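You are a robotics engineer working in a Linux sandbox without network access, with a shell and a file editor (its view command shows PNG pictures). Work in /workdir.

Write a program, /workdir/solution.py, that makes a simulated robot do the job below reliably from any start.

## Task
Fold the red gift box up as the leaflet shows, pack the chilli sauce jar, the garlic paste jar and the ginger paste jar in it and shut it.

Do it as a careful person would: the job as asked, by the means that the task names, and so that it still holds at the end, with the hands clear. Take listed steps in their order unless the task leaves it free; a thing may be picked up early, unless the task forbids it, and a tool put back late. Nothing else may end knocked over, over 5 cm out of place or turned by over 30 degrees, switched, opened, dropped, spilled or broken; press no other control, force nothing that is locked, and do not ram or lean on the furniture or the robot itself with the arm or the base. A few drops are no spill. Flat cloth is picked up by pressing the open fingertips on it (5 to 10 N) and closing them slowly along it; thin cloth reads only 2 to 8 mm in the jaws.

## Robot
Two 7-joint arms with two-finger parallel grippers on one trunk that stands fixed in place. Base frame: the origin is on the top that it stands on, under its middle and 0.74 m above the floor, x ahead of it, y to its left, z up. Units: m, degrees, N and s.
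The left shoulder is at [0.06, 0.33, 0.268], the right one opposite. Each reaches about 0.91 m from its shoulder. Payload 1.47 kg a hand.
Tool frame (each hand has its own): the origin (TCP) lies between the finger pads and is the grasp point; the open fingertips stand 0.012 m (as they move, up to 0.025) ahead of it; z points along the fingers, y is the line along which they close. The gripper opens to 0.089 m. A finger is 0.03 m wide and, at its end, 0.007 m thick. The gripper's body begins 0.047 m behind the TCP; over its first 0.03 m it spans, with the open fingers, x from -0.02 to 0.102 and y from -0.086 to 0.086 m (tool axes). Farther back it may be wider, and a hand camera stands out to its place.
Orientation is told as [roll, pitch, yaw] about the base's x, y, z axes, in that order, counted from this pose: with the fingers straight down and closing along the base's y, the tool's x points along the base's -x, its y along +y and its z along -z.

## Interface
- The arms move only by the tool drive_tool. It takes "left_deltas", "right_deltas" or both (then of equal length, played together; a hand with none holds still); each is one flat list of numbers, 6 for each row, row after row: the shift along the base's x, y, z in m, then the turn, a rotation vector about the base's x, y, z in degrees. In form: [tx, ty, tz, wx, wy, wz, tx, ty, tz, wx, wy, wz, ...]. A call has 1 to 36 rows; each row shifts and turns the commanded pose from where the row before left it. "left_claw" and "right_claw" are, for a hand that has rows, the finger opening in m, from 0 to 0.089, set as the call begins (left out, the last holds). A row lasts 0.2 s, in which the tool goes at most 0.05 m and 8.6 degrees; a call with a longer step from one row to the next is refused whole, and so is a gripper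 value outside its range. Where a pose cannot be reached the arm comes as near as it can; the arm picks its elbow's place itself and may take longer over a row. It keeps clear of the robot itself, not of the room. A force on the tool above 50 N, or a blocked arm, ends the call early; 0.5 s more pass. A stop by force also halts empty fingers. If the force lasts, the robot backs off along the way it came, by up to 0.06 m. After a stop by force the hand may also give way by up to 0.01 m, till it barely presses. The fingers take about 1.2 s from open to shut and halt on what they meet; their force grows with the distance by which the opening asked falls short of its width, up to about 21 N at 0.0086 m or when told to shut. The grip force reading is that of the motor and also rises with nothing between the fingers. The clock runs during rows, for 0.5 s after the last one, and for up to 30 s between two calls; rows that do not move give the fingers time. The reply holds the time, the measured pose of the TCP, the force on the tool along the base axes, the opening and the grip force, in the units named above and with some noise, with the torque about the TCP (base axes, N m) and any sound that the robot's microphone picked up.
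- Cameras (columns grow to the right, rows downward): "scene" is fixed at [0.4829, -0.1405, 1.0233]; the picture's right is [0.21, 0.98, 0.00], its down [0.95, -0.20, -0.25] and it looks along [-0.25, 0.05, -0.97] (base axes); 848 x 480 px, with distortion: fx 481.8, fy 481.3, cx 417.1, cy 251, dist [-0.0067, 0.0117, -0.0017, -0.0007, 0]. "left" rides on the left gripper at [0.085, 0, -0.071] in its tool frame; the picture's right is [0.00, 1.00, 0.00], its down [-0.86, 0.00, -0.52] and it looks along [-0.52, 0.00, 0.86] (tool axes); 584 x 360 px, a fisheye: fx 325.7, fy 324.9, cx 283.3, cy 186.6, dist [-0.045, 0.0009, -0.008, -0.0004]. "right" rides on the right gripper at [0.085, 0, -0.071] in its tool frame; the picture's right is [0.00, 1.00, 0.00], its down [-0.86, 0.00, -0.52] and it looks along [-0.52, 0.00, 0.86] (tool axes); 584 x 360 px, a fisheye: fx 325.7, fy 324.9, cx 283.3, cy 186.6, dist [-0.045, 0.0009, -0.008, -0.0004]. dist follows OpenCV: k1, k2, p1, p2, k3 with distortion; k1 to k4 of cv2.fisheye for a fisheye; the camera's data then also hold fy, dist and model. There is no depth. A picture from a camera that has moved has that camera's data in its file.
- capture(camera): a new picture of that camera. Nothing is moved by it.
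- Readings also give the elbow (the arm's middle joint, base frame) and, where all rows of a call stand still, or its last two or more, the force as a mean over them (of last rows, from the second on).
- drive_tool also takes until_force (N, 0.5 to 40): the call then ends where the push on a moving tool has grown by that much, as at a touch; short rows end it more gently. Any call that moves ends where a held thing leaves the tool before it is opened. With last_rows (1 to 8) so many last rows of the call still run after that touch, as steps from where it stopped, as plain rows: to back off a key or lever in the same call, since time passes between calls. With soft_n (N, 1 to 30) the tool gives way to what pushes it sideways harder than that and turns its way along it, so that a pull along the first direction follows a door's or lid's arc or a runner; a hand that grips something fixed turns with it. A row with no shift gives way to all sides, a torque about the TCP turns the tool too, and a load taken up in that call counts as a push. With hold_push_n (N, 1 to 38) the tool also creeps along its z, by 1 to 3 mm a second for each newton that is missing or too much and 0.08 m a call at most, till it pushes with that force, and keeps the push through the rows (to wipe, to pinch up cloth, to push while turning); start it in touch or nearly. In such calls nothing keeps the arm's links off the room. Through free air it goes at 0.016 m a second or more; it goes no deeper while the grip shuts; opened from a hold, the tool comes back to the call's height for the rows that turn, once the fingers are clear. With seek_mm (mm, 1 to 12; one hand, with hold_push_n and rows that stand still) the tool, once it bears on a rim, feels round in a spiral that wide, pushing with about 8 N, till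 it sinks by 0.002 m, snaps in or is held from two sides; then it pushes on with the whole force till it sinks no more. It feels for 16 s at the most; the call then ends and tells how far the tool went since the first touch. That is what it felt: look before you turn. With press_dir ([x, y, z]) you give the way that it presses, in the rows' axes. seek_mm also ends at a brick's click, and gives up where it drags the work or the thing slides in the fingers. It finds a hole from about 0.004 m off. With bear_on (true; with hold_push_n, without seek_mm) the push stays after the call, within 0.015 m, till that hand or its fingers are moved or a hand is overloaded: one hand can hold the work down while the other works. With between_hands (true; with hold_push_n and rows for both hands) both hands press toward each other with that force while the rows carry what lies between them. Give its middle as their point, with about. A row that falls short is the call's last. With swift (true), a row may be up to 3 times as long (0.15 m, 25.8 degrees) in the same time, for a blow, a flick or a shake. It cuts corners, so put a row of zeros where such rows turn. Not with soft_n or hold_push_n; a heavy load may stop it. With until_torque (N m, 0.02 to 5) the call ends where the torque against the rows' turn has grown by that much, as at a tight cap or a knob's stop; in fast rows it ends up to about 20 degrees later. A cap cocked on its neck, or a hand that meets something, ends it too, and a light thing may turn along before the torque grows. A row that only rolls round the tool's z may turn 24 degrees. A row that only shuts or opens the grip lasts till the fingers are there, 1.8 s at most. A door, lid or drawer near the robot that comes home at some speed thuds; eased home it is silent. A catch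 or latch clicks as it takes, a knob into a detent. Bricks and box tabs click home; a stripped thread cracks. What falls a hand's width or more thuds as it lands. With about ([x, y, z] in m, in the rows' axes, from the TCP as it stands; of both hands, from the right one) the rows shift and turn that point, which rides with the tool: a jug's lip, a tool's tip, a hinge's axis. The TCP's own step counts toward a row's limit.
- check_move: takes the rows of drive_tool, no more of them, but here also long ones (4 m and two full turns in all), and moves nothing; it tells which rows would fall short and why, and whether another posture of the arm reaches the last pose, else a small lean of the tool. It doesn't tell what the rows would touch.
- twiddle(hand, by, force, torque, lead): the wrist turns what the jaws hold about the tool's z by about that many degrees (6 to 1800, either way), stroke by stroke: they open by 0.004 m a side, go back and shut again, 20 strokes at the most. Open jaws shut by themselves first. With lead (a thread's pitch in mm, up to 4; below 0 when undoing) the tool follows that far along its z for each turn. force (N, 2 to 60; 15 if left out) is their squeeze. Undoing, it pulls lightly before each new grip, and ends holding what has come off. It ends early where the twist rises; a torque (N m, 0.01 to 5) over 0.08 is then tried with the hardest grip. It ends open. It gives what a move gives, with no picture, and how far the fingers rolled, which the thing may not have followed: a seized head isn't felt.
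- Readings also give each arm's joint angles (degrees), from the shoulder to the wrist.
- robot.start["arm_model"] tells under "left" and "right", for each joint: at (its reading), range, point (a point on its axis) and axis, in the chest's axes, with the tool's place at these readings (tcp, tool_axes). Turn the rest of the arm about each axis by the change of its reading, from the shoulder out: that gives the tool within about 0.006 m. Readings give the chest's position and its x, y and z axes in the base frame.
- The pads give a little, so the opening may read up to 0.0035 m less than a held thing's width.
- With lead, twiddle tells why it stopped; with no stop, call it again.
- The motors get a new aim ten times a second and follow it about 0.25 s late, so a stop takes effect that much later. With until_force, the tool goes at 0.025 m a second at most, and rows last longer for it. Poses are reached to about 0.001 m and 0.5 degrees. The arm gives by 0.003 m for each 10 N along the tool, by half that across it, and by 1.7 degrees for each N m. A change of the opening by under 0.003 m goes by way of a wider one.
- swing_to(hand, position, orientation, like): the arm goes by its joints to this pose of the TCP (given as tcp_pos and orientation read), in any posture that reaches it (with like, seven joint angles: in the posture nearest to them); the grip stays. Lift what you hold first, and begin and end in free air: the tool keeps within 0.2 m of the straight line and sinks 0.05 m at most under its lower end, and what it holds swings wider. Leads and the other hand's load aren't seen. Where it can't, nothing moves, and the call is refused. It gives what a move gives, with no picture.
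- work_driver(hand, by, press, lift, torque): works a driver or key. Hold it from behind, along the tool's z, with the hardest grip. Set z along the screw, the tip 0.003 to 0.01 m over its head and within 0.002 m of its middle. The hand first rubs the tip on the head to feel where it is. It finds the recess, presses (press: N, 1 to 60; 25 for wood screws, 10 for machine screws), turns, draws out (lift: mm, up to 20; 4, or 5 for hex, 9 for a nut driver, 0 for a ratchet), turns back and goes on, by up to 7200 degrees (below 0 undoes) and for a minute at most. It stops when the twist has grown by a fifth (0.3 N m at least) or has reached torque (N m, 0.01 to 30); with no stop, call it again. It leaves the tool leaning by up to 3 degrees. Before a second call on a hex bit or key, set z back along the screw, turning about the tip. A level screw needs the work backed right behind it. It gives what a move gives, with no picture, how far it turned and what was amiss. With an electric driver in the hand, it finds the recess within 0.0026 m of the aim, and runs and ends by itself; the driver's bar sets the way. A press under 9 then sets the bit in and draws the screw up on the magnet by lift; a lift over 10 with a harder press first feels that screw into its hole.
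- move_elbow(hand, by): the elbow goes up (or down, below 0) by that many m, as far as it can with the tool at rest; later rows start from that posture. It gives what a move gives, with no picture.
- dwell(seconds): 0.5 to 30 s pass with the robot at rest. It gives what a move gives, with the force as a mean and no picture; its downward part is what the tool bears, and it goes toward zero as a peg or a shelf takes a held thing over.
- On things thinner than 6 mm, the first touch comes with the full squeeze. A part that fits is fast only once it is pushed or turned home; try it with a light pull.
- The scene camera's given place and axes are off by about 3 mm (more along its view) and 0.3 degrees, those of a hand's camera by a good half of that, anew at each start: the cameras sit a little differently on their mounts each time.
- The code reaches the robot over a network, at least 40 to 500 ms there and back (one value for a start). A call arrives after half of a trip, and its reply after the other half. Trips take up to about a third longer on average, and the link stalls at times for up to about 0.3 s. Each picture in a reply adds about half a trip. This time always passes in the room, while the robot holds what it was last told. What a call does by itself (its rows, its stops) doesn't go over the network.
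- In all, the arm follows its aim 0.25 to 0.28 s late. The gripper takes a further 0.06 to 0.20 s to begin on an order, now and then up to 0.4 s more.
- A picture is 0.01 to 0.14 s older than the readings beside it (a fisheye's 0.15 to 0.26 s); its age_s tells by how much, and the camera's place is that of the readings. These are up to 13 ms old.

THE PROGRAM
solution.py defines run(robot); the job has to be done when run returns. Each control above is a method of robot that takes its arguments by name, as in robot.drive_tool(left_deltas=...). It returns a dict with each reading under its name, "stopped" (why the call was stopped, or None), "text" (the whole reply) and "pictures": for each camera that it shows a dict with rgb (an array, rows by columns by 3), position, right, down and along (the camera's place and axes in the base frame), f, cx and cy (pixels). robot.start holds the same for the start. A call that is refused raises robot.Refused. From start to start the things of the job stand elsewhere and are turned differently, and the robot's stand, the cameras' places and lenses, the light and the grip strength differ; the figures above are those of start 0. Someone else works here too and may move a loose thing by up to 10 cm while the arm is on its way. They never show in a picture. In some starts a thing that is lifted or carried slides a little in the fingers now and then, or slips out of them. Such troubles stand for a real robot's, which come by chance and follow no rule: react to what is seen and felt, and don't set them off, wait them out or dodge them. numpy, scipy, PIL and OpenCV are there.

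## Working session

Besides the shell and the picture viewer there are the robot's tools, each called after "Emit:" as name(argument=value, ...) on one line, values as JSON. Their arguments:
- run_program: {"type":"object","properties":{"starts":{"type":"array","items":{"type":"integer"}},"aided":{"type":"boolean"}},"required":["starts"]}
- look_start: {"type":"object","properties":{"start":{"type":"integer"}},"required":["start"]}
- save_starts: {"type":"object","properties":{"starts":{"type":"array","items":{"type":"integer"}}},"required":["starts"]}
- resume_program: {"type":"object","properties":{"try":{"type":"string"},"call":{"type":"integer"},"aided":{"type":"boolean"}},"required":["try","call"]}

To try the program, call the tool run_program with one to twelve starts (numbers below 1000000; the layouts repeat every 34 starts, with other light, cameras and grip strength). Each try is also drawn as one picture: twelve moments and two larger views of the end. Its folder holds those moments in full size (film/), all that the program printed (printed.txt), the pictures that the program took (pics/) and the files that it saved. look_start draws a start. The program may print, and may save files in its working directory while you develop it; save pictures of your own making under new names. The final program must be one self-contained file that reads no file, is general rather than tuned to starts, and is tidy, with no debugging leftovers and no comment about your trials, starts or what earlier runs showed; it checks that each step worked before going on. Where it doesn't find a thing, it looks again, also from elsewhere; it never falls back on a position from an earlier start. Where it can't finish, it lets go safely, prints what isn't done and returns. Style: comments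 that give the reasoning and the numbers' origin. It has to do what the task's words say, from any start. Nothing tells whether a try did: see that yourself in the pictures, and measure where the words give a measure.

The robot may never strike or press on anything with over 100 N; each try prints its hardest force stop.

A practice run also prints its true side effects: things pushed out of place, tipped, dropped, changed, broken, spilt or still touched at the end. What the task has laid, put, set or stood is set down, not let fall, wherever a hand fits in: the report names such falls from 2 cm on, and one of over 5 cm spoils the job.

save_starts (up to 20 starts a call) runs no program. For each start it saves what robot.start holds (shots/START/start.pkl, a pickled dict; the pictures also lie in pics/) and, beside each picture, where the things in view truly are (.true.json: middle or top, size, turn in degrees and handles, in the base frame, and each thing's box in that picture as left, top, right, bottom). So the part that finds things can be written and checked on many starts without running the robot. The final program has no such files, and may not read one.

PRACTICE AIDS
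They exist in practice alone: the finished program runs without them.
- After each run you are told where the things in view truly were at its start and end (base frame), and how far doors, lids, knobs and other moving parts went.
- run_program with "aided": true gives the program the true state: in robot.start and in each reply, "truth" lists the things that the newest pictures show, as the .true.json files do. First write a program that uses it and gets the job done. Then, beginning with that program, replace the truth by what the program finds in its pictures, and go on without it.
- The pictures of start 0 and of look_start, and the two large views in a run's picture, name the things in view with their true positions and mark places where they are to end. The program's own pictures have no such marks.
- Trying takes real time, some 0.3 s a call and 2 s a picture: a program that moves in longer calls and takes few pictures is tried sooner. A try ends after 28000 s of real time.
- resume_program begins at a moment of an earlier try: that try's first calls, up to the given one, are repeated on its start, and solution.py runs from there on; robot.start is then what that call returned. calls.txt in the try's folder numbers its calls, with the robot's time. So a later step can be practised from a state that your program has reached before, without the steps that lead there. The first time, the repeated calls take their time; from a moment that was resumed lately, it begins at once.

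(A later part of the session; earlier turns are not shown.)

```bash
cd /workdir && wc -l src/*.py w/*.py && cat build.py
```

```text
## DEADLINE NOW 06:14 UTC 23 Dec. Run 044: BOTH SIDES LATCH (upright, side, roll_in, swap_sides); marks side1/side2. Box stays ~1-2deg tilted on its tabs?
LID PLAN: jars first (row u=-50,0,50 v=-10, jaws along v, vertical hand; awkward jars parked+regrasped at very start). Then holder pinches side (lean fwd), other hand overfolds wing to 130 (cam should draw wings in), swap, wing 2, grip flap from top + rotate to ~110; fork (open jaws on lid back + flap) rotates lid to 65; other hand presses shut.
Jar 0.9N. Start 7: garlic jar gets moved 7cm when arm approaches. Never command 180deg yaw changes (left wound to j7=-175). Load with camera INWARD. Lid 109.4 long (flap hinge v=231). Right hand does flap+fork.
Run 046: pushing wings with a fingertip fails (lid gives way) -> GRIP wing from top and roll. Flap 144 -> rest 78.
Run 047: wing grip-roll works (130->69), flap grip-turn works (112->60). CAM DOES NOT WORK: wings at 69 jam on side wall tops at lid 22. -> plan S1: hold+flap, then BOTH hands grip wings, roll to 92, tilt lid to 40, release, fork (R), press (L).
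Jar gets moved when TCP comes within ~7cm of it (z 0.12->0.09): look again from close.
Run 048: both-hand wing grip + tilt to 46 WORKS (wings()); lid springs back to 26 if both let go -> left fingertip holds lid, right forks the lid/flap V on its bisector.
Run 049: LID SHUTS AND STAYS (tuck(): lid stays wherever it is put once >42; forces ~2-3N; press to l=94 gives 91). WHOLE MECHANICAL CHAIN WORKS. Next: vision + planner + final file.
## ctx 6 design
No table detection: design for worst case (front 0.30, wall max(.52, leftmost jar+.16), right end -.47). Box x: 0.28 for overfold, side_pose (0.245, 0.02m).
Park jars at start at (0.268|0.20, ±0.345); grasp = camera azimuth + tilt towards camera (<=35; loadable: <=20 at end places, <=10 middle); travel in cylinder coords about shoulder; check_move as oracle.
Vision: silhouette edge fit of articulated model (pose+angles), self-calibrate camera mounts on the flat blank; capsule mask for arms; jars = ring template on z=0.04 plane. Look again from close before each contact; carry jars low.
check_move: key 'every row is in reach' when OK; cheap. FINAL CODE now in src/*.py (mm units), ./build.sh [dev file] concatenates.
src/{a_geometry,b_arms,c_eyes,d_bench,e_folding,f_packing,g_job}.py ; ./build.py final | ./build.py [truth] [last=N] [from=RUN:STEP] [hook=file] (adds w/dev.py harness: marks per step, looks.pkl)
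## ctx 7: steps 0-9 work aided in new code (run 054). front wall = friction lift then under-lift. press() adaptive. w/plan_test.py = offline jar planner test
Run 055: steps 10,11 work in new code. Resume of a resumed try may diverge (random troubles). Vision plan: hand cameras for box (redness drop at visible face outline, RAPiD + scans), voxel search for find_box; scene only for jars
   236 src/a_geometry.py
   152 src/b_arms.py
   301 src/c_eyes.py
   112 src/d_bench.py
   520 src/e_folding.py
   262 src/f_packing.py
    83 src/g_job.py
    15 w/cam.py
    10 w/crop.py
    22 w/data.py
    85 w/dev.py
    13 w/e1.py
    11 w/e10.py
     9 w/e11.py
     4 w/e12.py
     5 w/e13.py
     9 w/e14.py
     9 w/e15.py
     4 w/e16.py
     2 w/e17.py
    19 w/e18.py
    16 w/e2.py
    28 w/e3.py
     8 w/e4.py
    26 w/e5.py
     6 w/e6.py
    27 w/e7.py
    25 w/e8.py
     7 w/e9.py
    13 w/film.py
    66 w/geo.py
    15 w/jarview.py
    40 w/kin.py
   115 w/lib.py
    13 w/pack.py
    20 w/parts.py
    31 w/plan_test.py
    15 w/plan_view.py
    17 w/rect.py
    16 w/rect2.py
    20 w/rect3.py
    16 w/rect4.py
    13 w/sheet.py
   255 w/steps.py
     9 w/t1.py
     7 w/truth.py
    39 w/vt.py
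  2746 total
#!/usr/bin/env python3
# build.py final | build.py [truth] [last=N] [from=RUN:STEP] [hook=file]
import sys,glob,json,os,py_compile
src=''.join(open(f).read() for f in sorted(glob.glob('/workdir/src/*.py'))); a=dict((x.split('=')+[1])[:2] for x in sys.argv[1:])
if 'final' not in a:
    R=None
    if 'from' in a:
        r,k=a['from'].split(':'); d=glob.glob(f'/workdir/runs/{r}*')[0]
        R=[m for m in map(json.loads,open(d+'/marks.txt')) if m[0]==k][-1]
        c=min((c for c in (l.split() for l in open(d+'/calls.txt')) if c[3]=='dwell'),key=lambda c:abs(float(c[1])-R[1])); print('try',d[9:],'call',c[0])
    src+=open('/workdir/w/dev.py').read()+(open(a['hook']).read() if 'hook' in a else '')+f"\nUSE_TRUTH={'truth' in a}; LAST={a.get('last',99)}; RESUME={R!r}\n"
open('/workdir/solution.py','w').write(src); py_compile.compile('/workdir/solution.py',doraise=True)
```

```bash
cd /workdir && cat src/a_geometry.py src/c_eyes.py
```

```text
"""Fold the red gift box up, pack the three jars in it and shut it.

The blank is a roll-end mailer. Folded card springs back to about 0.575 of the angle that it was
taken to, so whatever has to stay up by itself is first folded well past its place. The steps
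follow the leaflet: front and back wall, ears, side walls rolled in till their tabs click; then
the jars; then tuck flap, wings and lid. After each step both hands stand back, and a model of the
card is fitted to the pictures to see where the box is and whether the step took.

Lengths are in mm, angles in degrees and forces in N; metres appear only in calls to the robot.
"""
import copy
from typing import NamedTuple

import cv2
import numpy as np
from scipy.spatial.transform import Rotation

UP = np.array([0.0, 0.0, 1.0])
SIGN = {"left": 1, "right": -1}
SHOULDER = {"left": np.array([60.0, 330.0]), "right": np.array([60.0, -330.0])}

# Places on the shut fingers, in tool axes: they end 24.3 ahead of the TCP, 29 wide and 13 thick.
TIP = np.array([0.0, 0.0, 24.3])
FAR_EDGE = np.array([-14.5, 0.0, 24.3])  # the edge away from the hand's camera
NEAR_EDGE = np.array([14.5, 0.0, 24.3])
TCP = np.zeros(3)


class Trouble(Exception):
    """A step did not go as planned; the hands get clear and it is tried again."""


class Unfinished(Exception):
    """The job cannot go on."""


# ------------------------------------------------------------------------------------------------
# Geometry
# ------------------------------------------------------------------------------------------------

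def sin(angle):
    return np.sin(np.radians(angle))


def cos(angle):
    return np.cos(np.radians(angle))


def tan(angle):
    return np.tan(np.radians(angle))


def wrap(angle):
    return (angle + 180) % 360 - 180


def vec(*parts):
    return np.array(parts, float)


def length(vectors):
    return np.linalg.norm(vectors, axis=-1)


def dot(a, b):
    return (a * b).sum(axis=-1)


def unit(vectors):
    return vectors / np.maximum(length(vectors), 1e-9)[..., None]


def heading(angle):
    return vec(cos(angle), sin(angle), 0)


def rotation(rotvec):
    return Rotation.from_rotvec(rotvec, degrees=True).as_matrix()


def between(first, last, count):
    """Even steps from first (left out) to last."""
    return np.linspace(first, last, count + 1)[1:]


def tool_axes(top, camera):
    """Axes of a hand whose wrist lies towards `top` and whose camera lies towards `camera`."""
    z = -unit(top)
    x = unit(camera - z * (camera @ z))
    return np.column_stack([x, np.cross(z, x), z])


class Pose(NamedTuple):
    place: np.ndarray
    axes: np.ndarray

    def shifted(self, by):
        return Pose(self.place + by, self.axes)

    def drawn_back(self, by):
        return self.shifted(-by * self.axes[:, 2])

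    def turned(self, rotvec, about):
        turn = rotation(rotvec)
        return Pose(about + turn @ (self.place - about), turn @ self.axes)

    def step_to(self, other):
        """Shift and rotation vector that lead to the other pose."""
        turn = Rotation.from_matrix(other.axes @ self.axes.T).as_rotvec(degrees=True)
        return np.r_[other.place - self.place, turn]


# ------------------------------------------------------------------------------------------------
# The box
# ------------------------------------------------------------------------------------------------
# Box axes: u along the long side, v towards the lid, z up, from the middle of the floor's underside.
# All sizes are measured on the flat blank. The card is 3 thick and hinges at mid-thickness.

HALF_CARD = 1.5
WALL_HINGE, WALL = 56.5, 65.0  # front and back wall: v of the hinge, height
SIDE_HINGE, EAR_HINGE, WING_HINGE = 98.3, 95.0, 87.5  # u of the hinges
SIDE_END = 233.5  # u of the flat side flap's end
LID = 109.4  # from the lid's hinge to the tuck flap's


class Panel(NamedTuple):
    parent: str
    hinge: tuple  # a point (u, v) of the crease
    axis: tuple  # a positive turn about it folds the panel up and in
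    outline: list


def blank_panels():
    """The blank's panels, parents first. Names ending in - and + lie towards -u and +u."""
    def mirrored(half):
        return half + [(-u, v) for u, v in reversed(half)]

    def strip(u0, v0, u1, v1):
        return [(u0, -v0), (u1, -v1), (u1, v1), (u0, v0)]

    panels = {
        "floor": Panel("", (0, 0), (0, 0), mirrored([(98.3, -56.5), (98.3, 56.5)])),
        "front": Panel("floor", (0, -56.5), (-1, 0), mirrored([(95, -121.5), (95, -56.5)])),
        "back": Panel("floor", (0, 56.5), (1, 0), mirrored([(95, 56.5), (95, 121.5)])),
        "lid": Panel("back", (0, 121.5), (1, 0), mirrored([(87.5, 121.5), (87.5, 231)])),
        "flap": Panel("lid", (0, 231), (1, 0), mirrored([(81, 231), (81, 270), (76, 282), (64, 289.5)])),
    }
    ear = [(95, 60), (147.3, 60), (147.3, 103), (122, 117), (95, 119.4)]
    wing = [(87.5, 124), (95, 124), (119, 139.5), (142.5, 169), (142.5, 205), (87.5, 225.5)]
    for sign, end in ((-1, "-"), (1, "+")):
        for name, parent, hinge, outline in (
                ("front ear", "front", 95, [(u, -v) for u, v in ear]),
                ("back ear", "back", 95, ear),
                ("wing", "lid", 87.5, wing),
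                ("outer", "floor", 98.3, strip(98.3, 57.5, 163.4, 57.5)),
                ("ridge", "outer" + end, 163.4, strip(163.4, 55, 170, 55)),
                ("inner", "ridge" + end, 170, strip(170, 54, 233.5, 51))):
            panels[name + end] = Panel(parent, (sign * hinge, 0), (0, -sign),
                                       [(sign * u, v) for u, v in outline])
    return panels


PANELS = blank_panels()


def panel_places(folds):
    """For each panel the turn and shift that take it from the flat blank to its folded place."""
    places = {"": (np.eye(3), np.zeros(3))}
    for name, panel in PANELS.items():
        fold = rotation(vec(*panel.axis, 0) * folds[name])
        hinge = vec(*panel.hinge, HALF_CARD)
        turn, shift = places[panel.parent]
        places[name] = (turn @ fold, shift + turn @ (hinge - fold @ hinge))
    return places


class Box:
    """Where the box is and how far each crease is folded.

    Every step is written once, for a `worker` hand at -u and a `helper` hand at +u. With
    side = -1 the u axis is mirrored and the hands change parts.
    """

    def __init__(self, centre, yaw):
        self.centre, self.yaw, self.side = vec(centre[0], centre[1], 0), yaw, 1
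        self.folds = dict.fromkeys(PANELS, 0.0)

    def face(self, side):
        """Choose the side to work on; returns (worker, helper)."""
        self.side = side
        return ("right", "left") if side > 0 else ("left", "right")

    def near(self, name):
        """The name of such a panel on the worker's side."""
        return name + ("-" if self.side > 0 else "+")

    @property
    def axes(self):
        return rotation(UP * self.yaw) * [self.side, 1, 1]

    def way(self, direction):
        return self.axes @ np.asarray(direction, float)

    def point(self, place):
        return self.centre + self.way(place)

    def lean(self, to_u, to_v, camera=-90):
        """Fingers down, the wrist leaning by these angles; camera towards 0 = +u, -90 = the front."""
        return tool_axes(self.way([tan(to_u), tan(to_v), 1]), self.way(heading(camera)))

    def put(self, place, axes, part=TIP):
        """The pose that brings this part of the hand to this place of the box."""
        return Pose(self.point(place) - axes @ part, axes)

    def place_of(self, pose, part=TIP):
        return self.axes.T @ (pose.place + pose.axes @ part - self.centre)


def on_wall(end, angle, u, reach, gap=0.0):
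    """A place `gap` outside the back (end = 1) or front (-1) wall's plane, `reach` from its hinge."""
    out = gap + HALF_CARD
    return vec(u, end * (WALL_HINGE + reach * cos(angle) + out * sin(angle)),
               HALF_CARD + reach * sin(angle) - out * cos(angle))


def on_lid(tilt, u, reach, inside=0.0, back_wall=88.0):
    """A place `inside` the lid's mid-plane; the lid's tilt counts forward from upright."""
    return vec(u, WALL_HINGE + WALL * cos(back_wall) - reach * sin(tilt) - inside * cos(tilt),
               HALF_CARD + WALL * sin(back_wall) + reach * cos(tilt) - inside * sin(tilt))


def finger_depth(axes, normal):
    """How far the shut fingertips' nearest corner stands out from their middle along a normal."""
    return np.abs(axes.T @ normal) @ [14.5, 6.5, 0]


# ------------------------------------------------------------------------------------------------
# Seeing
# ------------------------------------------------------------------------------------------------

JAR_RADIUS, JAR_HEIGHT = 23.0, 40.0
# The arms' bases, the post's foot and its bracket: (x, y), radius, height.
ROBOT_COLUMNS = ((SHOULDER["left"], 66, 350), (SHOULDER["right"], 66, 350),
                 (vec(-15, 0), 52, 900), (vec(30, 0), 30, 130))
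# Redness is log(red / green), which shade hardly changes: card 0.6 to 0.9, table and cut edges 0.1 to 0.3.
RED = 0.47
# How far a camera may sit off its given place and axes, as the robot's description tells.
MOUNT_ERROR = {"left": [1.8] * 3 + [0.18] * 3, "right": [1.8] * 3 + [0.18] * 3, "scene": [3] * 3 + [0.3] * 3}
FOLD_RANGE = {"front": (0, 110), "back": (0, 110), "lid": (-10, 95), "flap": (-10, 110),
              "front ear": (-35, 125), "back ear": (-35, 125), "wing": (-10, 100)}


def edge_points(outline, spacing):
    """Points round a convex outline, and the outward normal at each."""
    corners = np.array(outline, float)
    points, normals = [], []
    for a, b in zip(corners, np.roll(corners, -1, axis=0)):
        normal = unit(vec(b[1] - a[1], a[0] - b[0]))
        count = max(1, int(length(b - a) / spacing))
        points += [a + (b - a) * (k + 0.5) / count for k in range(count)]
        normals += [normal * np.sign(normal @ (a - corners.mean(axis=0)))] * count
    return np.array(points), np.array(normals)


class Blank:
    """Sample points of the flat blank, each with the number of its panel."""

    def __init__(self):
        self.names = list(PANELS)
        self.sides = [edge_points(panel.outline, np.inf) for panel in PANELS.values()]
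        rims = [edge_points(panel.outline, 8) for panel in PANELS.values()]
        self.rim, self.outward = (np.vstack(part) for part in zip(*rims))
        self.rim_panel = np.concatenate([[k] * len(points) for k, (points, _) in enumerate(rims)])
        self.is_cut = self.panel_at(self.rim + self.outward) < 0  # and not a crease
        grid = np.mgrid[-231:232:21, -110:290:20].reshape(2, -1).T.astype(float)
        self.faces = grid[self.panel_at(grid) >= 0]
        self.face_panel = self.panel_at(self.faces)
        # carries[j, k]: panel k turns with the crease of panel j
        self.carries = np.eye(len(PANELS), dtype=bool)
        for k, panel in enumerate(PANELS.values()):
            if panel.parent:
                self.carries[:, k] |= self.carries[:, self.names.index(panel.parent)]

    def covers(self, k, points):
        middles, normals = self.sides[k]
        return (points @ normals.T <= (middles * normals).sum(axis=1)).all(axis=1)

    def panel_at(self, points):
        return np.max([np.where(self.covers(k, points), k, -1) for k in range(len(self.names))], axis=0)


BLANK = Blank()


class Card:
    """The blank as it is placed and folded, in the base frame."""

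    def __init__(self, centre, yaw, folds):
        turn, places = rotation(UP * yaw), panel_places(folds)
        self.turns = np.array([turn @ places[name][0] for name in PANELS])
        self.shifts = np.array([centre + turn @ places[name][1] for name in PANELS])

    def way(self, panels, flat, z=0.0):
        return np.einsum("nij,nj->ni", self.turns[panels], np.c_[flat, np.broadcast_to(z, len(flat))])

    def place(self, panels, flat, z=HALF_CARD):
        return self.way(panels, flat, z) + self.shifts[panels]

    def first_hit(self, eye, points):
        """Where each line of sight first meets card, as a share of the way to its point; or inf."""
        nearest = np.full(len(points), np.inf)
        for k, (turn, shift) in enumerate(zip(self.turns, self.shifts)):
            start, rays = (eye - shift) @ turn, (points - eye) @ turn
            share = (HALF_CARD - start[2]) / np.where(rays[:, 2] == 0, 1e-9, rays[:, 2])
            hit = (share > 0) & BLANK.covers(k, start[:2] + share[:, None] * rays[:, :2])
            nearest = np.where(hit, np.minimum(nearest, share), nearest)
        return nearest

    def edges(self, view):
        """The places at which this camera should see red end: at the box's outline, and on both
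        sides of a brown cut edge. Gives their panels, points and one pixel's step off the red."""
        panels, flat, outward = (np.concatenate([a, a]) for a in (BLANK.rim_panel, BLANK.rim, BLANK.outward))
        face = np.repeat([-1.0, 1.0], len(BLANK.rim))  # underside, then top
        points = self.place(panels, flat, HALF_CARD * (1 + face))
        outward, normal = self.way(panels, outward), self.turns[panels, :, 2] * face[:, None]
        rays = points - view.place
        across = unit(np.cross(np.cross(outward, normal), rays))
        pixel = length(rays) / view.picture["f"]
        cut_width = -2 * HALF_CARD * dot(normal, across) / pixel
        shows_cut = np.tile(BLANK.is_cut, 2) & (dot(outward, rays) < 0) & (abs(cut_width) > 1.3)
        steps = across * (pixel * np.sign(np.where(shows_cut, cut_width, dot(outward, across))))[:, None]
        keep = np.flatnonzero((shows_cut | (dot(normal, rays) < 0)) & (view.read(view.usable, points) > 0.99))
        at, inside, outside = np.split(self.first_hit(view.place, np.vstack(
            [points[keep] + k * steps[keep] for k in (0, -3, 4)])), 3)
        keep = keep[(at > 1 - 3 / length(rays[keep])) & np.isfinite(inside) & (shows_cut[keep] | np.isinf(outside))]
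        return panels[keep], points[keep], steps[keep]


class View:
    """One picture and its camera."""

    def __init__(self, camera, picture, mount, hidden_by=()):
        self.camera, self.picture, self.mount = camera, picture, mount
        self.colours = np.log(cv2.GaussianBlur(picture["rgb"].astype(np.float32), (0, 0), 0.6) + 6)
        self.redness = self.colours[..., 0] - self.colours[..., 1]
        blind = (picture["rgb"].max(axis=2) < 3).astype(np.uint8)  # beyond the lens's circle
        for corners in hidden_by:
            cv2.fillConvexPoly(blind, cv2.convexHull(self.project(corners).astype(np.int32)), 1)
        self.usable = 1 - cv2.dilate(blind, np.ones((7, 7), np.uint8)).astype(np.float32)

    @property
    def place(self):
        return 1000 * np.array(self.picture["position"]) + self.axes @ self.mount[:3]

    @property
    def axes(self):
        return np.column_stack([self.picture[k] for k in ("right", "down", "along")]) @ rotation(self.mount[3:])

    def project(self, points):
        picture, k = self.picture, self.picture["dist"]
        x, y, z = np.moveaxis((points - self.place) @ self.axes, -1, 0)
        radius = np.hypot(x, y) + 1e-9
        angle = np.minimum(np.arctan2(radius, z), 1.35)
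        if picture["model"] == "fisheye":
            a, b = (angle * np.polyval([*k[::-1], 1], angle ** 2) * c / radius for c in (x, y))
        else:
            x, y = (np.tan(np.minimum(angle, 1)) * c / radius for c in (x, y))
            r2 = x * x + y * y
            scale = np.polyval([k[4], k[1], k[0], 1], r2)
            a = x * scale + 2 * k[2] * x * y + k[3] * (r2 + 2 * x * x)
            b = y * scale + 2 * k[3] * x * y + k[2] * (r2 + 2 * y * y)
        return np.stack([picture["cx"] + picture["f"] * a, picture["cy"] + picture["fy"] * b], axis=-1)

    def read(self, image, points):
        """The image's values at these points of the room; 0 outside the picture."""
        pixels = np.atleast_2d(self.project(points)).astype(np.float32)
        if not pixels.size:
            return np.zeros(points.shape[:-1])
        values = cv2.remap(image, pixels.reshape(-1, pixels.shape[-2], 2), None, cv2.INTER_LINEAR)
        return values.reshape(points.shape[:-1] + image.shape[2:])

    def find_edges(self, points, steps, reach):
        """How many pixels off each point red ends, within `reach`, and how sharply: 0 to 1."""
        offsets = np.arange(-reach - 2, reach + 2.1, 0.5)
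        lines = points[:, None] + offsets[:, None] * steps[:, None]
        # Three lines side by side even out the dashes of the corrugation.
        along = np.cross(steps, unit(points - self.place))[:, None]
        profile = np.mean([self.read(self.redness, lines + k * along) for k in (-2, 0, 2)], axis=0)
        usable = self.read(self.usable, lines) > 0.99
        drop = (profile[:, 2:-6] - profile[:, 6:-2]) * (profile[:, :-8] > RED) * usable[:, :-8] * usable[:, 8:]
        offsets = offsets[4:-4]
        best = np.argmax(np.minimum(drop, 0.25) + drop / 4 - 0.12 * (offsets / reach) ** 2, axis=1)
        near = np.maximum(drop, 0) ** 2 * (abs(offsets - offsets[best, None]) < 1.6) + 1e-12
        return near @ offsets / near.sum(axis=1), np.clip((drop[np.arange(len(drop)), best] - 0.05) / 0.12, 0, 1)


def finger_corners(pose, width):
    """The corners of the fingers and their links, which hide the middle of the hand's own picture."""
    def block(*ranges):
        return pose.place + np.array(np.meshgrid(*ranges)).reshape(3, -1).T @ pose.axes.T

    links = np.interp(width, [0, 89], [50, 86])
    return [corners for s in (1, -1) for corners in (
        block((-15, 15), (s * width / 2, s * (width / 2 + 12)), (-25, 24)),
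        np.vstack([block((-15, 15), (s * width / 2, s * (width / 2 + 20)), (-15,)),
                   block((-15, 15), (0, s * links), (-50,))]))]


class Eyes:
    def __init__(self, robot, arms):
        self.robot, self.arms = robot, arms
        self.mounts = {camera: np.zeros(6) for camera in MOUNT_ERROR}  # shift and turn, in its own axes

    def look(self, cameras=("left", "right", "scene")):
        return [View(camera, self.robot.capture(camera=camera)["pictures"][camera], self.mounts[camera],
                     finger_corners(self.arms.pose(camera), self.arms.width(camera)) if camera in SIGN else ())
                for camera in cameras]

    # --- the box ---------------------------------------------------------------------------------

    def fit(self, box, views, reaches, ignored=(), mounts=False):
        """Shift, turn and fold the model till its edges lie on those in the pictures (Gauss-Newton).
        Returns the number of edge points in view and the share of them that was found."""
        loose = [name for name in PANELS if name.rstrip("+-") in FOLD_RANGE and abs(box.folds[name]) > 3]
        cameras = list(MOUNT_ERROR) if mounts else []
        spread = vec(40, 40, 15, *[6] * len(loose), *[e for camera in cameras for e in MOUNT_ERROR[camera]])
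        gone = np.zeros(len(spread))
        unseen = BLANK.carries[[BLANK.names.index(name) for name in ignored]].any(axis=0)
        for reach in reaches:
            card = Card(box.centre, box.yaw, box.folds)
            matrix, pull, found = np.diag(spread ** -2), -gone / spread ** 2, []
            for view in views:
                panels, points, steps = card.edges(view)
                panels, points, steps = (a[~unseen[panels]] for a in (panels, points, steps))
                if not len(panels):
                    continue
                offsets, sharpness = view.find_edges(points, steps, reach)
                slopes = self.slopes(card, box, view, panels, points, steps, loose, cameras)
                # Neighbouring points err together, so each counts as if it were 2 pixels off.
                weights = sharpness / (1 + (offsets / (0.3 * reach)) ** 2) / 2 ** 2
                matrix += slopes.T @ (slopes * weights[:, None])
                pull += slopes.T @ (offsets * weights)
                found += list((sharpness > 0.5) & (abs(offsets) < 2))
            change = np.linalg.solve(matrix, pull)
            gone += change
            box.centre, box.yaw = box.centre + vec(*change[:2], 0), box.yaw + change[2]
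            for name, turn in zip(loose, change[3:]):
                box.folds[name] += turn
            for camera, part in zip(cameras, change[3 + len(loose):].reshape(-1, 6)):
                self.mounts[camera] += part
        return len(found), np.mean(found) if found else 0.0

    @staticmethod
    def slopes(card, box, view, panels, points, steps, loose, cameras):
        """How many pixels each edge point moves for one mm or degree of each unknown."""
        per_mm = steps / dot(steps, steps)[:, None]

        def turning(axis, about):
            return np.radians(dot(np.cross(axis, points - about), per_mm))

        columns = [per_mm[:, 0], per_mm[:, 1], turning(UP, box.centre)]
        for name in loose:
            k, panel = BLANK.names.index(name), PANELS[name]
            columns.append(turning(card.way([k], [panel.axis]), card.place([k], [panel.hinge]))
                           * BLANK.carries[k, panels])
        for camera in cameras:
            own = -1.0 * (camera == view.camera)
            columns += [own * per_mm @ axis for axis in view.axes.T]
            columns += [own * turning(axis, view.place) for axis in view.axes.T]
        return np.column_stack(columns)

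    @staticmethod
    def evidence(card, views):
        """Edges that are found speak for a model; missing ones, and card where nothing is red, against it."""
        total = 0.0
        for view in views:
            _, points, steps = card.edges(view)
            if len(points):
                total += (view.find_edges(points, steps, 2.5)[1] - 0.4).sum()
            faces = card.place(BLANK.face_panel, BLANK.faces)
            total -= ((view.read(view.redness, faces) < RED) * view.read(view.usable, faces)).sum()
        return total

    def locate(self, box, views, unsure=()):
        """Refine a place that is known to some 10 mm; unsure folds are tried over their whole range."""
        views = [view for view in views if view.camera in SIGN]
        self.fit(box, views, (14, 14, 9, 6), ignored=unsure)
        for name in unsure:
            least, most = FOLD_RANGE[name.rstrip("+-")]
            # The lid's far end moves fast, so the creases that carry it are tried in finer steps.
            angles = np.arange(least, most + 1, 2 if name in ("back", "lid") else 4)
            box.folds[name] = max(angles, key=lambda angle: self.evidence(
                Card(box.centre, box.yaw, {**box.folds, name: angle}), views))
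        self.count, self.share = self.fit(box, views, (9, 6, 4, 3, 3))
        return self.count > 60 and self.share > 0.5

    def search(self, box, views, spacing=6):
        """The place and yaw, anywhere on the table, at which most of the model falls on red."""
        faces = Card(np.zeros(3), 0, box.folds).place(BLANK.face_panel, BLANK.faces)
        levels = np.round(faces[:, 2] / 12).astype(int)
        margin = 330 // spacing  # no part of the blank is farther from its middle
        x, y = np.mgrid[-330:780:spacing, -690:690:spacing]
        red = {}
        for level in set(levels):
            points = np.stack([x, y, np.full(x.shape, max(12 * level, 3))], axis=-1)
            red[level] = sum(np.where(view.read(view.redness, points) > RED, 1, -0.5)
                             * view.read(view.usable, points) for view in views).astype(np.float32)
        rows, columns = x.shape[0] - 2 * margin, x.shape[1] - 2 * margin
        best = []
        for yaw in range(0, 360, 3):
            cells = np.round(faces @ rotation(UP * yaw)[:2].T / spacing).astype(int) + margin
            score = sum(red[level][i:i + rows, j:j + columns] for (i, j), level in zip(cells, levels))
            i, j = np.add(np.unravel_index(score.argmax(), score.shape), margin)
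            best.append((score.max(), x[i, j], y[i, j], yaw))
        _, *centre, yaw = max(best)
        return vec(*centre, 0), box.yaw + wrap(yaw - box.yaw)

    def find_box(self, box, views, unsure=()):
        box.centre, box.yaw = self.search(box, views)
        return self.locate(box, views, unsure)

    def calibrate(self, box, views):
        """Seen from several sides, the flat blank shows how each camera really sits on its mount."""
        self.fit(box, views, (8, 6, 4, 3, 3, 3), mounts=True)

    def has_moved(self, box, views):
        """Whether the pictures fit the box much better at a place over 7 mm from where it is thought to be."""
        views = [view for view in views if view.camera in SIGN]
        there = copy.deepcopy(box)
        count, share = self.fit(there, views, (14, 9, 6, 3))
        if count > 25 and share < 0.45:
            there.centre, there.yaw = self.search(there, views)
            self.fit(there, views, (14, 9, 6, 3))
        gain = (self.evidence(Card(there.centre, there.yaw, there.folds), views)
                - self.evidence(Card(box.centre, box.yaw, there.folds), views))
        return gain > 15 and length(there.centre - box.centre) + 2 * abs(there.yaw - box.yaw) > 7
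```

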